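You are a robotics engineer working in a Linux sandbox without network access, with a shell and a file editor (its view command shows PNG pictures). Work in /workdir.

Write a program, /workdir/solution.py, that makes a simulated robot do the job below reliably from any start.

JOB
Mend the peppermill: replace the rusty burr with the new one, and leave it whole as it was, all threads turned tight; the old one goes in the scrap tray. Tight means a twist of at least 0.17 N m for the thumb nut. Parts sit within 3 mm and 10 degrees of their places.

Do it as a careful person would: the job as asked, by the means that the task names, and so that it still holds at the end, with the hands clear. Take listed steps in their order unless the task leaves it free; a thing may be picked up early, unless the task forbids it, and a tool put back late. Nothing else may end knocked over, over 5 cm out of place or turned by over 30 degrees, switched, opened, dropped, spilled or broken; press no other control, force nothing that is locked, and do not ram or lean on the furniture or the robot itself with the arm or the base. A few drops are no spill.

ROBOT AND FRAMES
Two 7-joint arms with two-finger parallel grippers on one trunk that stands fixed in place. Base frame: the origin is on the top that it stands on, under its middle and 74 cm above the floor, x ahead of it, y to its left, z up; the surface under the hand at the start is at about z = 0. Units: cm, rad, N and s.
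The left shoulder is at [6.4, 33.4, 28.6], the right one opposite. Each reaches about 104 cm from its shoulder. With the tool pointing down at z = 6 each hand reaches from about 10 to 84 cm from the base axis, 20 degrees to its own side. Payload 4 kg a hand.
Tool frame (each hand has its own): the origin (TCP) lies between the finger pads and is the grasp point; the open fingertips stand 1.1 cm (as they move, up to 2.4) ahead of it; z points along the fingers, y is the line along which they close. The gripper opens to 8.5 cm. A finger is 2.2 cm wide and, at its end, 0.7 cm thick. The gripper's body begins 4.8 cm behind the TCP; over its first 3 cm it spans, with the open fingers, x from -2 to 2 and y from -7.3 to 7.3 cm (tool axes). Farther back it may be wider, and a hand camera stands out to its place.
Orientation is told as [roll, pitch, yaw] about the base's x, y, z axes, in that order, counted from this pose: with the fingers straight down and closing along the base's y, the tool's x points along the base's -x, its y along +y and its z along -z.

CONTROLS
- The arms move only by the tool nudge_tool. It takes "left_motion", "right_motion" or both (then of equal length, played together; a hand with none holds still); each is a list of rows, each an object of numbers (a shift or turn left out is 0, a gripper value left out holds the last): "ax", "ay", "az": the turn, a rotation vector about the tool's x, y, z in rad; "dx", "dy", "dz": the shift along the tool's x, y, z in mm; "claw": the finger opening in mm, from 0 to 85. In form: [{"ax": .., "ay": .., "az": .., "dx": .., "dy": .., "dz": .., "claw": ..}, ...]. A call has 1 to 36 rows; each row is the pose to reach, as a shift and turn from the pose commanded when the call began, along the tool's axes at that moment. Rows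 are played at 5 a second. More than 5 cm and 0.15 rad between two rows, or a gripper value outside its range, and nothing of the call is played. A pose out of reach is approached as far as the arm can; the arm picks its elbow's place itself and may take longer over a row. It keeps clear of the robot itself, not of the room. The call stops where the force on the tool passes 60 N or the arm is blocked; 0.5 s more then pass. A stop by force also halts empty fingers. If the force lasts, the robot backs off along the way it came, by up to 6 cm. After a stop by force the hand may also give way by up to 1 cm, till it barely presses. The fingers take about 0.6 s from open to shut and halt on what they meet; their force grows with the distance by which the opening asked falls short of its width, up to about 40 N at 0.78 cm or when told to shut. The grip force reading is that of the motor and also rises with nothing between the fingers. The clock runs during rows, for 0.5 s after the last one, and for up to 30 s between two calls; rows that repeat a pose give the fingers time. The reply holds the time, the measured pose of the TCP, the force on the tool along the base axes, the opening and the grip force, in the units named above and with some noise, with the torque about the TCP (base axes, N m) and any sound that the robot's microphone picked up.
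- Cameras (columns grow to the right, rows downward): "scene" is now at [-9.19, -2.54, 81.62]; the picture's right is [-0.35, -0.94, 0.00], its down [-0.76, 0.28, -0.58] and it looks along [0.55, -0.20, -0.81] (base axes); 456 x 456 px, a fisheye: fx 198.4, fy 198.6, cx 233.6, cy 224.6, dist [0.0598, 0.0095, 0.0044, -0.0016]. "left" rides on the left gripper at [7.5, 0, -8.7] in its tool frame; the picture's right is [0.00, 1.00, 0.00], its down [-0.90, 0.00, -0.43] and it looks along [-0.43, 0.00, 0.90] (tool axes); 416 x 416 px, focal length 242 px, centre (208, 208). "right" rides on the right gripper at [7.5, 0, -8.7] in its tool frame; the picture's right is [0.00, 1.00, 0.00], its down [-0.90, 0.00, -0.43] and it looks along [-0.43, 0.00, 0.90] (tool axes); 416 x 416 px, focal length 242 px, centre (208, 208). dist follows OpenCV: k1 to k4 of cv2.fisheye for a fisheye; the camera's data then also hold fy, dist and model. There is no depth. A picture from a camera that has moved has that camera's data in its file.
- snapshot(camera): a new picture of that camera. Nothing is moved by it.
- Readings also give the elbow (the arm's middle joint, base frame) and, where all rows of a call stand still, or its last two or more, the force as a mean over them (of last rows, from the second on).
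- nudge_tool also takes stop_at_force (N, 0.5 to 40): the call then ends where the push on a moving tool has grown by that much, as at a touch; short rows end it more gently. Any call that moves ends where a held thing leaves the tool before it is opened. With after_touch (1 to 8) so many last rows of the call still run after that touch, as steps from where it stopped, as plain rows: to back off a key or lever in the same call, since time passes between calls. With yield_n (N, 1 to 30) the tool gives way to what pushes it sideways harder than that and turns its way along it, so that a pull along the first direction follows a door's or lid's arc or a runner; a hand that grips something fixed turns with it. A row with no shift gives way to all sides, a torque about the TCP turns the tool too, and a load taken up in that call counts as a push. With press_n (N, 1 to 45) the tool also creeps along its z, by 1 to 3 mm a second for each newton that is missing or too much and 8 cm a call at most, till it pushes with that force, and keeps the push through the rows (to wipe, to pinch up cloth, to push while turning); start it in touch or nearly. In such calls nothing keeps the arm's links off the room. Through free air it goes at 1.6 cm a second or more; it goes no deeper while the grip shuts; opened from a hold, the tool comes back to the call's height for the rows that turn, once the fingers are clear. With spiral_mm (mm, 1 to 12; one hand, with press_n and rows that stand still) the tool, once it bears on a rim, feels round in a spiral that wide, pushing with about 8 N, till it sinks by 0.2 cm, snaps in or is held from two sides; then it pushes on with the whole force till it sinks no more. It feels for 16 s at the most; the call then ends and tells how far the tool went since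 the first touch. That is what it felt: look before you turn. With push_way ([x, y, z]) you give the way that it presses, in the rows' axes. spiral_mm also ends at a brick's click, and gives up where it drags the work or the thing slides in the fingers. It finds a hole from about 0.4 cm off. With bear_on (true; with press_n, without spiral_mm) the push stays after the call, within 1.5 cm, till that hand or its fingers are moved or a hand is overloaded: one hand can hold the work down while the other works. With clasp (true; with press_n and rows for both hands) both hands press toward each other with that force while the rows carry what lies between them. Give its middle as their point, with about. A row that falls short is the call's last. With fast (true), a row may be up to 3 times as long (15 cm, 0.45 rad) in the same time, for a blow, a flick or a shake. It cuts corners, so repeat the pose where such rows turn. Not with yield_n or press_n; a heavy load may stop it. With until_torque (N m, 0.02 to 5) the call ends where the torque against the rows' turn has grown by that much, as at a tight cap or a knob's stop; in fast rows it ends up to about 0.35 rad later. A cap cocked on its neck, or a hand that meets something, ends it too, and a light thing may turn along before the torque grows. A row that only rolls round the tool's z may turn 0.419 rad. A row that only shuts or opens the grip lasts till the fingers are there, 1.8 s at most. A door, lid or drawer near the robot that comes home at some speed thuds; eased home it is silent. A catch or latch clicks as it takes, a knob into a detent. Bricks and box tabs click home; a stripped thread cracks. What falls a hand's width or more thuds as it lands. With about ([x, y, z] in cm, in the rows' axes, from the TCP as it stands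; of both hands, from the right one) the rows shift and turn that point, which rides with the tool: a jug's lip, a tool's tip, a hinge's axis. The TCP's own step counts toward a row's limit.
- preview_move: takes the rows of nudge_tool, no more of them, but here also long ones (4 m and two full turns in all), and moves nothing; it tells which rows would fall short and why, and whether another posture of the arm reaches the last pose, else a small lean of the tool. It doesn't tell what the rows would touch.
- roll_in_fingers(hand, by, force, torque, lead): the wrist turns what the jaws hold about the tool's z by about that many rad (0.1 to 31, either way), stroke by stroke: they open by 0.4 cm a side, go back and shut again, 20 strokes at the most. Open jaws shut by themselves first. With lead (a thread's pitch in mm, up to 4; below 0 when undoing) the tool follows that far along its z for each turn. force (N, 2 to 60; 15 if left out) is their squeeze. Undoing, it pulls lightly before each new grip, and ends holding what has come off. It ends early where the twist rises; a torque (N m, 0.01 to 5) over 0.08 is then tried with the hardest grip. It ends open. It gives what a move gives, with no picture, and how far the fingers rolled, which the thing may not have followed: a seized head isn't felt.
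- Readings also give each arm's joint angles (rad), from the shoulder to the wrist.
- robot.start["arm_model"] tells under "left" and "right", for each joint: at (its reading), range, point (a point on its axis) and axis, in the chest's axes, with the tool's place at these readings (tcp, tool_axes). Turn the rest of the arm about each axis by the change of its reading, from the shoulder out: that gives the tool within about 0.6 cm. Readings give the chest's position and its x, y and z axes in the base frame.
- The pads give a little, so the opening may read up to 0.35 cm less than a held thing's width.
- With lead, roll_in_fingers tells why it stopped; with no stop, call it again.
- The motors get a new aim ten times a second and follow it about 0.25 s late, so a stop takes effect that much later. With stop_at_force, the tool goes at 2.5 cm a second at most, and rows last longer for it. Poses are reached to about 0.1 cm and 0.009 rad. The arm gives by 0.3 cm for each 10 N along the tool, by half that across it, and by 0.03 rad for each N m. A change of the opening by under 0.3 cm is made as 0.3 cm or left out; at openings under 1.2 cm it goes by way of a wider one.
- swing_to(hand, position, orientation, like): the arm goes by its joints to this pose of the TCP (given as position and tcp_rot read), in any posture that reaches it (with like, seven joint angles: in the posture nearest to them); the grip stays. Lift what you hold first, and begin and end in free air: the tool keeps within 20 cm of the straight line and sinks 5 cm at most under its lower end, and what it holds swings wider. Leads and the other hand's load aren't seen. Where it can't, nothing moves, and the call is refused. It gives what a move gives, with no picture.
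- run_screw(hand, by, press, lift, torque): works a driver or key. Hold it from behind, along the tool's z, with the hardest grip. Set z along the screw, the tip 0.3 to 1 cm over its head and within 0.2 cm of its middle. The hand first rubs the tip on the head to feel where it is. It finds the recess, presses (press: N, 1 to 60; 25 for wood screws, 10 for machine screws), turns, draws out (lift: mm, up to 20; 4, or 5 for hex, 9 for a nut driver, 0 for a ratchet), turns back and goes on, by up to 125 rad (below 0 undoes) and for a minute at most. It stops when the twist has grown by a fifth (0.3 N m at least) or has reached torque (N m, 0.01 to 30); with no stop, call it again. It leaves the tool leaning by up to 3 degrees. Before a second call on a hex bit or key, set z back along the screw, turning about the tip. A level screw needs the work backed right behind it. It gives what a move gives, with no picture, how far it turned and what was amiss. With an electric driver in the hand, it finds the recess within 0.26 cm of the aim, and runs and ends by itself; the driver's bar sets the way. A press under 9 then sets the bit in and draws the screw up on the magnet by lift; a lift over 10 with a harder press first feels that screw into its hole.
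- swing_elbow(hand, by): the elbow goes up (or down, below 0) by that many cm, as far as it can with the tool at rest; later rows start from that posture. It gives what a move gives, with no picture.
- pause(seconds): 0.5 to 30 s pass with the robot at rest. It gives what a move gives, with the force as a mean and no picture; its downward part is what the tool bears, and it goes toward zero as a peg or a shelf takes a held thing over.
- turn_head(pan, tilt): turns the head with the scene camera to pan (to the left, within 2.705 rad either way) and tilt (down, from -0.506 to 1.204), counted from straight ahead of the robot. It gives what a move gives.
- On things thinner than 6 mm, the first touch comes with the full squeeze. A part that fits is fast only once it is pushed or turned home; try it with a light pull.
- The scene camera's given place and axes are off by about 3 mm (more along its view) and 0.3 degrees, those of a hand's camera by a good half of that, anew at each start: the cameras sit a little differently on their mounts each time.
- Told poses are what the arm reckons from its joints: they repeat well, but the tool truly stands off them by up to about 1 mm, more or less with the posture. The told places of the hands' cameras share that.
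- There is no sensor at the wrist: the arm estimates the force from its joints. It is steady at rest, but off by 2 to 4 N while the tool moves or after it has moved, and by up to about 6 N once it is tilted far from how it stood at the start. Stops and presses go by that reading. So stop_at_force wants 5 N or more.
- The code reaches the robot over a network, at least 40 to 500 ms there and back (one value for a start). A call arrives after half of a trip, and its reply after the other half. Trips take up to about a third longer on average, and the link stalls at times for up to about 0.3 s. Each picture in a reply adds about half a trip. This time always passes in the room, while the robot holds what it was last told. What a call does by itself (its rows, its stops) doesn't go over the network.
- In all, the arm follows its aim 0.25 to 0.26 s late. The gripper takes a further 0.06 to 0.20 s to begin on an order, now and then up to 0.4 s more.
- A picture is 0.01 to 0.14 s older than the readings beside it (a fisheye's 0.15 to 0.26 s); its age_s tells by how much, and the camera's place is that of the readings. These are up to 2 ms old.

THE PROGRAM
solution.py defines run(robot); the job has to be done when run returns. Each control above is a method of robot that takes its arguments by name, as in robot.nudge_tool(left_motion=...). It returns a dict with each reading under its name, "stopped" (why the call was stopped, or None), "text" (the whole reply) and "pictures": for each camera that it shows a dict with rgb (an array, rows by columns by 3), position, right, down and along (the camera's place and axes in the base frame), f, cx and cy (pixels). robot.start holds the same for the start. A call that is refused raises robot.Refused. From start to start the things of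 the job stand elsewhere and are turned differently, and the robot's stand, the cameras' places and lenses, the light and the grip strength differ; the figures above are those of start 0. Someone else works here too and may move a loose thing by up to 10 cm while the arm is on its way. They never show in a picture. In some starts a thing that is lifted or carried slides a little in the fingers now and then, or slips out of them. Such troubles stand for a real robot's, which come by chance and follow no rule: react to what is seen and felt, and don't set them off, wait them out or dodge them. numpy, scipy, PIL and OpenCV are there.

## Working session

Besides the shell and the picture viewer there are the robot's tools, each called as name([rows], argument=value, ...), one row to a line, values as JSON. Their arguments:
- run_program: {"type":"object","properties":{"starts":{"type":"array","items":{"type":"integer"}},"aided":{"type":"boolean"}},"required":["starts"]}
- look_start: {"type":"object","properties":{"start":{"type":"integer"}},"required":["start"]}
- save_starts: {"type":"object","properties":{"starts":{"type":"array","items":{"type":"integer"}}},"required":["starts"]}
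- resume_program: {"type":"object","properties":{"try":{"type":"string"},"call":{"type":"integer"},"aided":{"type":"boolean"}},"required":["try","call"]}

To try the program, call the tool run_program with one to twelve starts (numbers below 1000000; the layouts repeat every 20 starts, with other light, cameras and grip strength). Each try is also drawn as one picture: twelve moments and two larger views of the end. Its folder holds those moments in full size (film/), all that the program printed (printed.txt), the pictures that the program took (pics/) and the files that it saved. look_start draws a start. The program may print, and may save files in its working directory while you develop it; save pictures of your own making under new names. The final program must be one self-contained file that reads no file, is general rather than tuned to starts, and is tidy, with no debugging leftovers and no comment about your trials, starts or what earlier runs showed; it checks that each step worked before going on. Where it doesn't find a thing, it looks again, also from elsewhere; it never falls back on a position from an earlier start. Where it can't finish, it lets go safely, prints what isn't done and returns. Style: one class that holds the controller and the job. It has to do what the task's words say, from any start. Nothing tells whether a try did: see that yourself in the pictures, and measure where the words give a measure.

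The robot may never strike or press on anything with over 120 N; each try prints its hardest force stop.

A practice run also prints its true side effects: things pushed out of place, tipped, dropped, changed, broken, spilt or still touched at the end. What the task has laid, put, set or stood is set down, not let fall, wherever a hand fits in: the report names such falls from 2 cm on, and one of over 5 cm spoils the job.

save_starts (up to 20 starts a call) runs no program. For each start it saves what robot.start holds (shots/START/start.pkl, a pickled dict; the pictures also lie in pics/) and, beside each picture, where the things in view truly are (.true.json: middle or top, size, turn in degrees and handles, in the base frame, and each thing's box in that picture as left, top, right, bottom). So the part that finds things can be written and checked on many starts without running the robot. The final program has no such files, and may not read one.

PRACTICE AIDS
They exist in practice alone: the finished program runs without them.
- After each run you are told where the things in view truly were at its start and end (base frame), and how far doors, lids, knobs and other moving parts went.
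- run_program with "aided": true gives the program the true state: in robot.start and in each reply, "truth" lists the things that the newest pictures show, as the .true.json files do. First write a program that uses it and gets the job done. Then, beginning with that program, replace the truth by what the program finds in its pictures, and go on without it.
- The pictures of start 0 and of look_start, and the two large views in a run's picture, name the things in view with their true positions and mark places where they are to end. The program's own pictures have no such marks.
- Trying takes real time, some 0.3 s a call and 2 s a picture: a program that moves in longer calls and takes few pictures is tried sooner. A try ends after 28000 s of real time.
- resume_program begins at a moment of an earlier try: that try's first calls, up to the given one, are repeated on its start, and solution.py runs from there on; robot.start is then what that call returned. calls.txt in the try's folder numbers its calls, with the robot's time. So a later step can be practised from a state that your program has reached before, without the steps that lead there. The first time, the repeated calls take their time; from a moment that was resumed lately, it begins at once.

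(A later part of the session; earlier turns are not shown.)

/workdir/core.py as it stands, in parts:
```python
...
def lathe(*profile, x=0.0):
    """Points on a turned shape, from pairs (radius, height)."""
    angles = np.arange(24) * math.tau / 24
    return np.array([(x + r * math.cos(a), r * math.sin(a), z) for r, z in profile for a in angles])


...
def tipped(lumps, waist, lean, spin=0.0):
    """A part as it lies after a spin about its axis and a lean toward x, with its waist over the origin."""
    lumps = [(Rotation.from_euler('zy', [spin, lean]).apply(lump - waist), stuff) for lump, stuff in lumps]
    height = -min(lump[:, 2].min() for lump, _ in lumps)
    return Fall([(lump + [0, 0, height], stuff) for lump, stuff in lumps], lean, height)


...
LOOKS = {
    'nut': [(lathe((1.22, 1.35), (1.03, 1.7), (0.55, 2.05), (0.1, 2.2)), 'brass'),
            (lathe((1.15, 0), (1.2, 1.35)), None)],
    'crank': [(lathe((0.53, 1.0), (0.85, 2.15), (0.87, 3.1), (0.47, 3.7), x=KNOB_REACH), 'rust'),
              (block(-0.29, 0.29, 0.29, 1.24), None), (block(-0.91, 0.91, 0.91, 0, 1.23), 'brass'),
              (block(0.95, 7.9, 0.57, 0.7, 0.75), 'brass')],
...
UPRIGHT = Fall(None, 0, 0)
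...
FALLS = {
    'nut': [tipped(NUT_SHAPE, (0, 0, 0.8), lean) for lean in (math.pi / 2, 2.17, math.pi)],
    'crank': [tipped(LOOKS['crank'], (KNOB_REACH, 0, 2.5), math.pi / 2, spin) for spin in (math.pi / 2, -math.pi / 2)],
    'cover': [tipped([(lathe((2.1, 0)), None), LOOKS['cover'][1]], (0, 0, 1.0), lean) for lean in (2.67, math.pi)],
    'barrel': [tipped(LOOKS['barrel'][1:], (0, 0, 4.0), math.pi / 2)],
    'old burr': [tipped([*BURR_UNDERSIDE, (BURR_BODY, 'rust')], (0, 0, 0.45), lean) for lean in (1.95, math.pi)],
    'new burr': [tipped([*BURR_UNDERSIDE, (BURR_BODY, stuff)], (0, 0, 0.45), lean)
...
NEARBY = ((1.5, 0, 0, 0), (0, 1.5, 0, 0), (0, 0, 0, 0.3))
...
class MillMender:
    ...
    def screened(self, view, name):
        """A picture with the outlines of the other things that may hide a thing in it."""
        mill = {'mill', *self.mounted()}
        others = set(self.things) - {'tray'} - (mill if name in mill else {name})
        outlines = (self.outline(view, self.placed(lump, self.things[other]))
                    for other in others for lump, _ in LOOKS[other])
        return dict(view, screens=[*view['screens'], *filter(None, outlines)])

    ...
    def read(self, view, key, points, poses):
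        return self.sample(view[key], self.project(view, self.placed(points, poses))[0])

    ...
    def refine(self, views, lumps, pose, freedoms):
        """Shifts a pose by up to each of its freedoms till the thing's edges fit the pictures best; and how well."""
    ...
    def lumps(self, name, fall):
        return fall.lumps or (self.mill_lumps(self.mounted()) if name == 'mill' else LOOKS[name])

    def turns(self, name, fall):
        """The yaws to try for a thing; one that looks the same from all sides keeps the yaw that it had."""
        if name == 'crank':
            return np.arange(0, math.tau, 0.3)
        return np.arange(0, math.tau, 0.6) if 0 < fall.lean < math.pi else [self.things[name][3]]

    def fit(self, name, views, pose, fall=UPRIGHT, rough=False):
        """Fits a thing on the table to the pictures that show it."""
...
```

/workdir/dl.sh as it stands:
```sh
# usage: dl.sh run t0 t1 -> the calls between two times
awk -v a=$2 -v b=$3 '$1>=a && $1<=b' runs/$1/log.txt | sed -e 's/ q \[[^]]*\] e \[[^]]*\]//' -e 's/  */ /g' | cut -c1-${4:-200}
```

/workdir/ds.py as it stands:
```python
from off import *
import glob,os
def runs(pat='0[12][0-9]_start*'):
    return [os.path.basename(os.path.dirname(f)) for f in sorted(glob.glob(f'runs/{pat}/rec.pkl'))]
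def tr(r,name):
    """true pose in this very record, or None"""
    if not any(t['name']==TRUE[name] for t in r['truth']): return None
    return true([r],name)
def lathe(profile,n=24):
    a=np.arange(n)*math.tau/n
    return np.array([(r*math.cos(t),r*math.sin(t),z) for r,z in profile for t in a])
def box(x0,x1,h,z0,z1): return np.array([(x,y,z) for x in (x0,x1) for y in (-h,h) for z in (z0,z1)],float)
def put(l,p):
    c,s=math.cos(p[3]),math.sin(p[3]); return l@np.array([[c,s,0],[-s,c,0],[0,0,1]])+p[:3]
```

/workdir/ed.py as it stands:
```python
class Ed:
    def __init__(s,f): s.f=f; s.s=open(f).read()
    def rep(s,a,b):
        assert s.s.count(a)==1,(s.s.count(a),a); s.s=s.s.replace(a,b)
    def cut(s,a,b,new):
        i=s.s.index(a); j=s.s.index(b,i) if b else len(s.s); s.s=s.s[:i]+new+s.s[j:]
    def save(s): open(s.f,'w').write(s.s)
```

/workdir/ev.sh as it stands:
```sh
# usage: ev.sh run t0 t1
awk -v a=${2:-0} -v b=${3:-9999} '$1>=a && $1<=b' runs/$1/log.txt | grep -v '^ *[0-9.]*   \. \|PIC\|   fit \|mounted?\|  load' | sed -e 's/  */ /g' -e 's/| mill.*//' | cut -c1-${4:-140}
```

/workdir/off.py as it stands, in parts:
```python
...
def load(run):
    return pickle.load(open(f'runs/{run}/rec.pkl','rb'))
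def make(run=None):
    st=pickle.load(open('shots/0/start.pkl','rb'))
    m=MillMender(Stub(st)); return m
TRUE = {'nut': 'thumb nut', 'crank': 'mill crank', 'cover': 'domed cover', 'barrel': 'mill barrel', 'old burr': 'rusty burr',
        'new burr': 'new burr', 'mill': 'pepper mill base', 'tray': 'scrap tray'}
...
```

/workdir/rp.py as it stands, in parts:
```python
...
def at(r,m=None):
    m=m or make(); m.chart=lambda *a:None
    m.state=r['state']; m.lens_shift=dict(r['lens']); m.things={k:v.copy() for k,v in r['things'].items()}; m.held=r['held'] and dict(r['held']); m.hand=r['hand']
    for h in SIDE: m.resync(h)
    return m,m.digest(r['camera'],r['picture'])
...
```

```bash
cd /workdir && sh ev.sh 052_start412 400 595 170 | grep -v preview; sh dl.sh 052_start412 520 580 230 | grep -v "preview\|fit \|PIC"; python3 - <<'E'
from rp import *
recs=load('052_start412')
ims=[r['picture']['rgb'] for r in recs if r['tag'].startswith('near cover')]
print(len(ims))
row=lambda L:np.hstack([cv2.resize(x,(350,350)) for x in L]+[np.zeros((350,350,3),np.uint8)]*(4-len(L)))
cv2.imwrite('m51.png',np.vstack([row(ims[4:8]),row(ims[8:12]),row(ims[12:16])])[...,::-1])
E
```

```text
 421.0 INSPECT cover 4 [52.53 48.79 0. 1.78] [0.69 0.32 0.31]
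 421.0 INSPECTED cover 0 true [52.6, 48.8, 1.5] 0
 421.0 SEARCHED cover [52.53 48.79 0. 1.78] err [-0.07 -0.01 0. -0. ] tilt 0
 431.0 SPOT cover True [52.53 48.83 0. 1.78] err [-0.07 0.03 0. -0. ] tilt 0 
 439.4 OVER table True [in hand [-0.09, 0.08, 0.03] tilt 0] 
 445.7 DROPPED cover
 449.7 SEARCH cover
 474.2 INSPECT cover 4 [54.71 59.41 0. 1.68] [0.36 0.36 0.48]
 474.2 INSPECTED cover 180 true [54.8, 59.5, 1.5] 180
 474.2 refused [54.6 60. 9.8 4.8 0.7]
 474.2 refused [54.6 60. 9.8 4.8 0.7]
 474.2 refused [54.6 60. 9.8 4.8 0.7]
 474.2 STAND UP cover [54.65 60.04 2.75 1.68 -0.7 ] (np.float64(0.7), array([0. , 0. , 0.98583333]))
 518.3 drift [-0.12 0.17 -0.03]
 529.8 INSPECT cover 4 [43.89 46.72 0. 0.11] [0.4 0.36 0.47]
 529.8 INSPECTED cover 180 true [43.9, 46.7, 1.5] 180
 529.8 refused [43.8 47.4 9.8 4.8 0.7]
 529.8 refused [43.8 47.4 9.8 4.8 0.7]
 529.8 refused [43.8 47.4 9.8 4.8 0.7]
 529.8 STAND UP cover [43.92 46.38 2.93 1.68 0.35] (np.float64(-1.15), array([0. , 0. , 0.98583333]))
 594.1 INSPECT cover 4 [33.5 51.94 0. 0.09] [0.13 0.19 0.16]
 594.1 INSPECTED cover None true [33.7, 51.9, 2.8] 90
 522.6 . nudge l [43.98, 46.53, 11.03] [-0.005, 0.0, -2.016] F [-1.0, 0.8, 0.2] w 8.51 
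 526.1 . nudge l [44.0, 46.5, 11.0] [-0.005, -0.005, 2.7] F [-1.2, 0.7, 0.2] w 8.51 
 529.8 . nudge l [43.93, 46.53, 11.01] [0.005, -0.002, 1.131] F [0.1, 1.1, -0.4] w 8.51 
 529.8 INSPECT cover 4 [43.89 46.72 0. 0.11] [0.4 0.36 0.47]
 529.8 INSPECTED cover 180 true [43.9, 46.7, 1.5] 180
 529.8 refused [43.8 47.4 9.8 4.8 0.7]
 529.8 refused [43.8 47.4 9.8 4.8 0.7]
 529.8 refused [43.8 47.4 9.8 4.8 0.7]
 529.8 STAND UP cover [43.92 46.38 2.93 1.68 0.35] (np.float64(-1.15), array([0. , 0. , 0.98583333]))
 536.0 . nudge l [44.0, 46.33, 9.99] [0.003, -0.355, 1.684] F [-0.9, 0.8, -0.4] w 8.51 
 537.0 . nudge l [44.0, 46.3, 9.97] [0.003, -0.356, 1.682] F [-1.1, 1.1, -0.3] w 8.06 
 542.6 . nudge l {'stop_at_force': 6.0} [43.92, 46.3, 2.91] [0.005, -0.356, 1.682] F [-0.9, 0.3, 0.1] w 8.06 
 544.1 . nudge l [43.91, 46.28, 2.92] [0.005, -0.356, 1.682] F [-1.1, 0.5, 0.2] w 5.55 
 546.3 . nudge l [43.97, 46.29, 9.97] [0.003, -0.355, 1.682] F [-0.2, 1.0, -3.1] w 5.55 
 548.6 . nudge l [38.66, 49.84, 10.01] [0.003, 0.398, 2.023] F [0.1, 0.9, -0.7] w 5.55 
 550.6 . nudge l [33.42, 53.41, 6.98] [0.005, 1.147, 2.367] F [1.6, 0.3, -2.6] w 5.55 
 554.1 . nudge l {'stop_at_force': 6.0} [33.35, 53.3, 3.36] [0.007, 1.145, 2.365] F [0.3, 1.4, -0.1] w 5.55 15 (left hand): TOUCH 
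 555.3 . nudge l [33.35, 53.3, 3.35] [0.007, 1.145, 2.367] F [0.5, 1.4, -1.0] w 8.09 
 557.0 . nudge l [33.39, 53.3, 10.37] [0.007, 1.143, 2.365] F [0.6, 2.0, -3.3] w 8.09 
 558.0 . nudge l [33.4, 53.3, 10.35] [0.007, 1.145, 2.365] F [0.5, 2.1, -3.4] w 8.51 
 561.4 . nudge l [33.42, 53.3, 39.0] [-0.005, 0.001, -3.136] F [-0.4, 0.8, -0.4] w 8.51 
 565.0 . nudge l [33.97, 52.66, 31.52] [0.004, 0.003, 1.391] F [-1.2, 1.2, 0.7] w 8.51 
 568.6 . nudge l [34.03, 52.64, 31.43] [0.005, 0.0, 2.967] F [-0.8, 0.0, -0.6] w 8.51 
 572.5 . nudge l [34.05, 52.63, 31.47] [0.0, -0.003, -1.747] F [-1.1, 1.1, 0.9] w 8.51 
 576.4 . nudge l [33.98, 52.6, 31.49] [-0.005, 0.002, -0.176] F [-1.2, -0.3, 0.2] w 8.51 
24
```

View /workdir/m51.png

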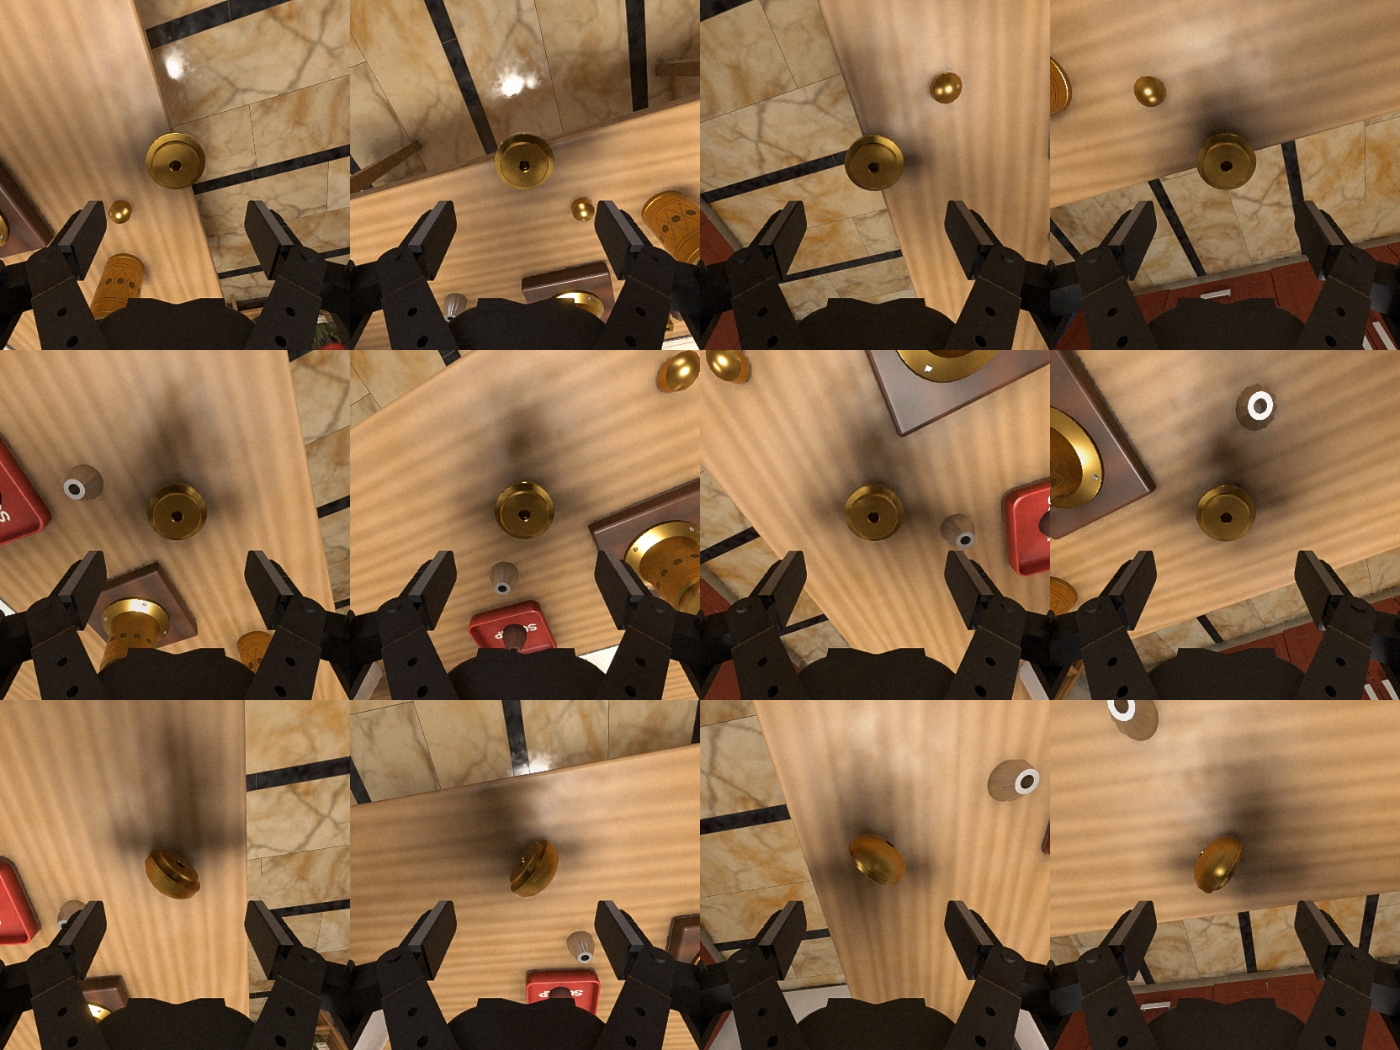

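```bash
cd /workdir && python3 - <<'E'
from ed import Ed
e=Ed('core.py')
e.rep('''    'cover': [tipped([(lathe((2.1, 0)), None), LOOKS['cover'][1]], (0, 0, 1.0), lean) for lean in (2.67, math.pi)],
''','''    'cover': [tipped([(lathe((2.1, 0)), None), LOOKS['cover'][1]], (0, 0, 1.0), lean)
              for lean in (math.pi, math.pi / 2, 2.67)],
''')
e.save()
E
cat > t_rim.py <<'E'
from rp import *
import sys
def test(run,idx,name):
    recs=load(run)
    near=[r for r in recs if r['tag'].startswith('near '+name)]
    for a,b in idx:
        m=make(); m.log=lambda *a:None
        views=[]
        for r in near[a:b]:
            m,v=at(r,m); views.append(m.screened(v,name))
        place=m.things[name]
        out=[]
        for fall in (UPRIGHT,*FALLS[name]):
            fits=[]
            for turn in m.turns(name,fall):
                pose=m.refine(views,m.lumps(name,fall),[*place[:3],turn],NEARBY)[0]
                fits.append(m.fit(name,views,pose,fall))
            f=max(fits,key=lambda f:f.edges); out.append((round(fall.lean,2),round(float(f.edges),2),round(float(f.colours),2)))
        t=[t for t in near[a]['truth'] if t['name']==TRUE[name]][0]
        print(run,a,t['tilt'],out)
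test('052_start412',[(0,4),(4,8),(8,12),(12,16)],'cover')
test('051_start412',[(1,5)],'cover')
E
head -12 off.py; python3 t_rim.py
```

```text
import pickle, numpy as np, cv2, sys, math
from PIL import Image
from core import *
class Stub:
    Refused=Exception
    def __init__(s,start): s.start=start
    def preview_move(s,**k): return {'text':'ok'}
def load(run):
    return pickle.load(open(f'runs/{run}/rec.pkl','rb'))
def make(run=None):
    st=pickle.load(open('shots/0/start.pkl','rb'))
    m=MillMender(Stub(st)); return m
052_start412 0 0 [(0, 0.69, 0.99), (3.14, 0.31, 0.81), (1.57, 0.22, 0.32), (2.67, 0.32, 0.64)]
052_start412 4 180 [(0, 0.36, 0.91), (3.14, 0.48, 0.95), (1.57, 0.28, 0.3), (2.67, 0.36, 0.67)]
052_start412 8 180 [(0, 0.4, 0.99), (3.14, 0.47, 0.99), (1.57, 0.27, 0.3), (2.67, 0.36, 0.74)]
052_start412 12 90 [(0, 0.13, 0.47), (3.14, 0.16, 0.18), (1.57, 0.58, 0.98), (2.67, 0.19, 0.28)]
051_start412 1 153 [(0, 0.4, 0.62), (3.14, 0.42, 0.67), (1.57, 0.35, 0.28), (2.67, 0.52, 0.89)]
```

```bash
cd /workdir && sed -e "s/^NAMES.*/NAMES = ('cover', 'cover', 'cover', 'crank', 'crank')/" ex5.py > ex7.py; cat core.py dev.py ex7.py > solution.py; python3 -c "import ast;ast.parse(open('solution.py').read())"
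```

```text
(no output)
```

resume_program(try="028_start400", call=163, aided=true)

```text
start 400: the program ran to its end; ended at 512 s after 188 calls; force stops 0; side effects: none; picture: runs/053_start400/film.png
truly, at the start (base frame, cm): new burr middle [63.1, -22.2, 1.4], turned 57.0 degrees; mill barrel middle [50.0, -21.0, 12.0], turned 0.0 degrees; domed cover middle [50.0, -21.0, 16.9], turned 0.0 degrees; mill crank middle [53.7, -21.0, 20.4], turned 0.0 degrees; thumb nut middle [50.0, -21.0, 20.8], turned 0.0 degrees; mill scrap top [82.2, -15.2, 0.4], turned 19.0 degrees; leaflet middle [30.4, 6.5, 13.3], turned -8.0 degrees
truly, at the end (base frame, cm): new burr middle [63.1, -22.2, 1.4], turned 57.0 degrees; mill barrel middle [36.2, -13.1, 4.0], turned -45.0 degrees; domed cover middle [41.0, -35.8, 1.5], turned -22.0 degrees; mill crank middle [61.7, -37.2, 1.9], turned 156.0 degrees; thumb nut middle [50.7, -38.3, 1.1], turned -30.0 degrees; mill scrap top [82.3, -15.2, 0.4], turned 19.0 degrees; pepper mill base middle [50.1, -21.0, 10.3], turned 1.0 degrees; white pizza box left front ear middle [24.6, 47.5, 0.2], turned to -0.0 degrees (shut 90.0, open 0.0); white pizza box left side middle [36.8, 47.6, 0.2], turned to 0.0 degrees (shut 90.0, open 0.0); white pizza box front wall middle [24.8, 36.0, 0.2], turned to -0.0 degrees (shut 90.0, open 0.0); white pizza box middle [36.8, 36.0, 0.2], turned -90.0 degrees; white pizza box wall top middle [22.0, 36.0, 0.2], turned to -0.0 degrees (shut 90.0, open 0.0); white pizza box inner wall middle [19.3, 36.0, 0.2], turned to 0.0 degrees (shut 90.0, open 0.0); scrap tray middle [82.3, -15.2, 1.1], turned 19.0 degrees; white pizza box left back ear middle [48.9, 47.5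, 0.2], turned to 0.0 degrees (shut 90.0, open 0.0)
truly, parts that move: white pizza box right back ear turns from 90 (shut) to 0 (open) degrees: 0 at the start, 0 to 0 on the way, 0 at the end; white pizza box right side turns from 90 (shut) to 0 (open) degrees: 0 at the start, 0 to 0 on the way, 0 at the end; white pizza box right lid wing turns from 90 (shut) to 0 (open) degrees: 0 at the start, 0 to 0 on the way, 0 at the end; white pizza box back wall turns from 90 (shut) to 0 (open) degrees: -0 at the start, -0 to -0 on the way, -0 at the end; white pizza box right front ear turns from 90 (shut) to 0 (open) degrees: -0 at the start, -0 to -0 on the way, -0 at the end; white pizza box lid turns from 90 (shut) to 0 (open) degrees: 0 at the start, 0 to 0 on the way, 0 at the end; white pizza box left back ear turns from 90 (shut) to 0 (open) degrees: 0 at the start, 0 to 0 on the way, 0 at the end; white pizza box left lid wing turns from 90 (shut) to 0 (open) degrees: 0 at the start, 0 to 0 on the way, 0 at the end
cover after 26 s ['search cover'] true [41.1, -36.1, 1.5] 0 [ 41.23 -36.07   0.     0.03] err [0.13 0.03 0.   0.  ] tilt 0
cover after 27 s ['search cover'] true [40.8, -31.8, 1.5] 0 [ 40.98 -31.77   0.    -0.26] err [ 0.18  0.03  0.   -0.  ] tilt 0
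cover after 25 s ['search cover'] true [41.0, -35.8, 1.5] 0 [ 41.16 -35.78   0.    -0.36] err [0.16 0.02 0.   0.  ] tilt 0
crank after 31 s ['search crank'] true [64.1, -27.7, 1.9] 0 [ 62.   -30.67   0.     0.91] err [ 0.19 -0.04  0.   -0.1 ] tilt 0
crank after 23 s ['search crank'] true [61.7, -37.2, 1.9] 0 [ 65.26 -38.78   0.     2.72] err [ 0.16 -0.06  0.   -0.41] tilt 0
```

resume_program(try="028_start405", call=163, aided=true)

```text
start 405: the program ran to its end; ended at 756 s after 386 calls; force stops 0; side effects: none; picture: runs/054_start405/film.png
truly, at the start (base frame, cm): new burr middle [68.6, -7.9, 1.4], turned -82.0 degrees; mill barrel middle [55.0, -16.0, 12.0], turned 0.0 degrees; domed cover middle [55.0, -16.0, 16.9], turned 0.0 degrees; mill crank middle [58.7, -16.0, 20.4], turned 0.0 degrees; thumb nut middle [55.0, -16.0, 20.8], turned 0.0 degrees; mill scrap top [89.1, -12.9, 0.4], turned -29.0 degrees; leaflet middle [32.9, 5.7, 13.3], turned 6.0 degrees; white pizza box right side middle [41.8, 29.4, 0.2], turned to 0.0 degrees (shut 90.0, open 0.0); white pizza box right front ear middle [29.6, 29.4, 0.2], turned to -0.0 degrees (shut 90.0, open 0.0); pepper mill base middle [55.0, -16.0, 10.3], turned 0.0 degrees; white pizza box right back ear middle [53.9, 29.4, 0.2], turned to 0.0 degrees (shut 90.0, open 0.0)
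truly, at the end (base frame, cm): new burr middle [68.6, -7.9, 1.4], turned -82.0 degrees; mill barrel middle [64.1, -31.2, 4.0], turned -23.0 degrees; domed cover middle [39.7, -24.4, 1.5], turned 143.0 degrees; mill crank middle [76.9, -19.8, 1.9], turned -168.0 degrees; thumb nut middle [41.2, -19.1, 1.1], turned 13.0 degrees; mill scrap top [89.1, -12.9, 0.4], turned -29.0 degrees; pepper mill base middle [55.0, -16.1, 10.3], turned 0.0 degrees; scrap tray middle [89.1, -12.9, 1.1], turned -29.0 degrees; white pizza box left front ear middle [29.6, 52.5, 0.2], turned to -0.0 degrees (shut 90.0, open 0.0); white pizza box front wall middle [29.8, 41.0, 0.2], turned to -0.0 degrees (shut 90.0, open 0.0); white pizza box wall top middle [27.0, 41.0, 0.2], turned to -0.0 degrees (shut 90.0, open 0.0); white pizza box inner wall middle [24.3, 41.0, 0.2], turned to 0.0 degrees (shut 90.0, open 0.0); leaflet middle [81.0, 9.1, 13.3], turned 180.0 degrees; white pizza box left side middle [41.8, 52.6, 0.2], turned to 0.0 degrees (shut 90.0, open 0.0); white pizza box middle [41.8, 41.0, 0.2], turned -90.0 degrees; white pizza box right front ear middle [29.6, 29.4, 0.2], turned to -0.0 degrees (shut 90.0, open 0.0)
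truly, parts that move: white pizza box right side turns from 90 (shut) to 0 (open) degrees: 0 at the start, 0 to 0 on the way, 0 at the end; white pizza box right front ear turns from 90 (shut) to 0 (open) degrees: -0 at the start, -0 to -0 on the way, -0 at the end; white pizza box right back ear turns from 90 (shut) to 0 (open) degrees: 0 at the start, 0 to 0 on the way, 0 at the end; white pizza box back wall turns from 90 (shut) to 0 (open) degrees: -0 at the start, -0 to -0 on the way, -0 at the end; white pizza box right lid wing turns from 90 (shut) to 0 (open) degrees: 0 at the start, 0 to 0 on the way, 0 at the end; white pizza box lid turns from 90 (shut) to 0 (open) degrees: 0 at the start, 0 to 0 on the way, 0 at the end; white pizza box left back ear turns from 90 (shut) to 0 (open) degrees: 0 at the start, 0 to 0 on the way, 0 at the end; white pizza box front wall turns from 90 (shut) to 0 (open) degrees: -0 at the start, -0 to -0 on the way, -0 at the end
cover after 244 s ['search cover', 'stand cover', 'stand cover', 'stand cover'] true [40.2, -32.9, 1.5] 0 [ 40.34 -33.     0.    -0.02] err [ 0.14 -0.1   0.   -0.  ] tilt 0
cover after 28 s ['search cover'] true [40.0, -31.3, 1.5] 0 [ 40.11 -31.38   0.     0.37] err [ 0.11 -0.08  0.   -0.  ] tilt 0
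cover after 30 s ['search cover'] true [39.7, -24.4, 1.5] 0 [ 39.64 -24.45   0.    -0.32] err [-0.06 -0.05  0.   -0.  ] tilt 0
crank after 22 s ['search crank'] true [67.5, -15.3, 1.9] 0 [ 68.04 -19.07   0.     1.72] err [-0.04 -0.1   0.   -0.43] tilt 0
crank after 12 s ['search crank'] true [76.9, -19.8, 1.9] 0 [ 80.71 -19.17   0.     3.33] err [ 0.17 -0.14  0.   -1.22] tilt 0
```

```bash
cd /workdir && python3 final.py && python3 -m pyflakes solution.py; cp solution.py final_v3.py; diff final_v2.py final_v3.py; awk 'length>120' solution.py | wc -l
```

```text
1370 lines
95c95,96
<     'cover': [tipped([(lathe((2.1, 0)), None), LOOKS['cover'][1]], (0, 0, 1.0), math.pi)],
---
>     'cover': [tipped([(lathe((2.1, 0)), None), LOOKS['cover'][1]], (0, 0, 1.0), lean)
>               for lean in (math.pi, math.pi / 2, 2.67)],
675,677c676,677
<     @staticmethod
<     def turns(name, fall):
<         """The yaws to try for a thing: one, if it looks the same from all sides."""
---
>     def turns(self, name, fall):
>         """The yaws to try for a thing; one that looks the same from all sides keeps the yaw that it had."""
680c680
<         return np.arange(0, math.tau, 0.6) if 0 < fall.lean < math.pi else [0.0]
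---
>         return np.arange(0, math.tau, 0.6) if 0 < fall.lean < math.pi else [self.things[name][3]]
708d707
<         turns = self.turns(name, fall) if name in PARTS else [self.things[name][3]]
711c710
<                 for pose in self.hunt(views, self.lumps(name, fall), place, reach, turns, step)]
---
>                 for pose in self.hunt(views, self.lumps(name, fall), place, reach, self.turns(name, fall), step)]
0
python3.13: No module named pyflakes
```

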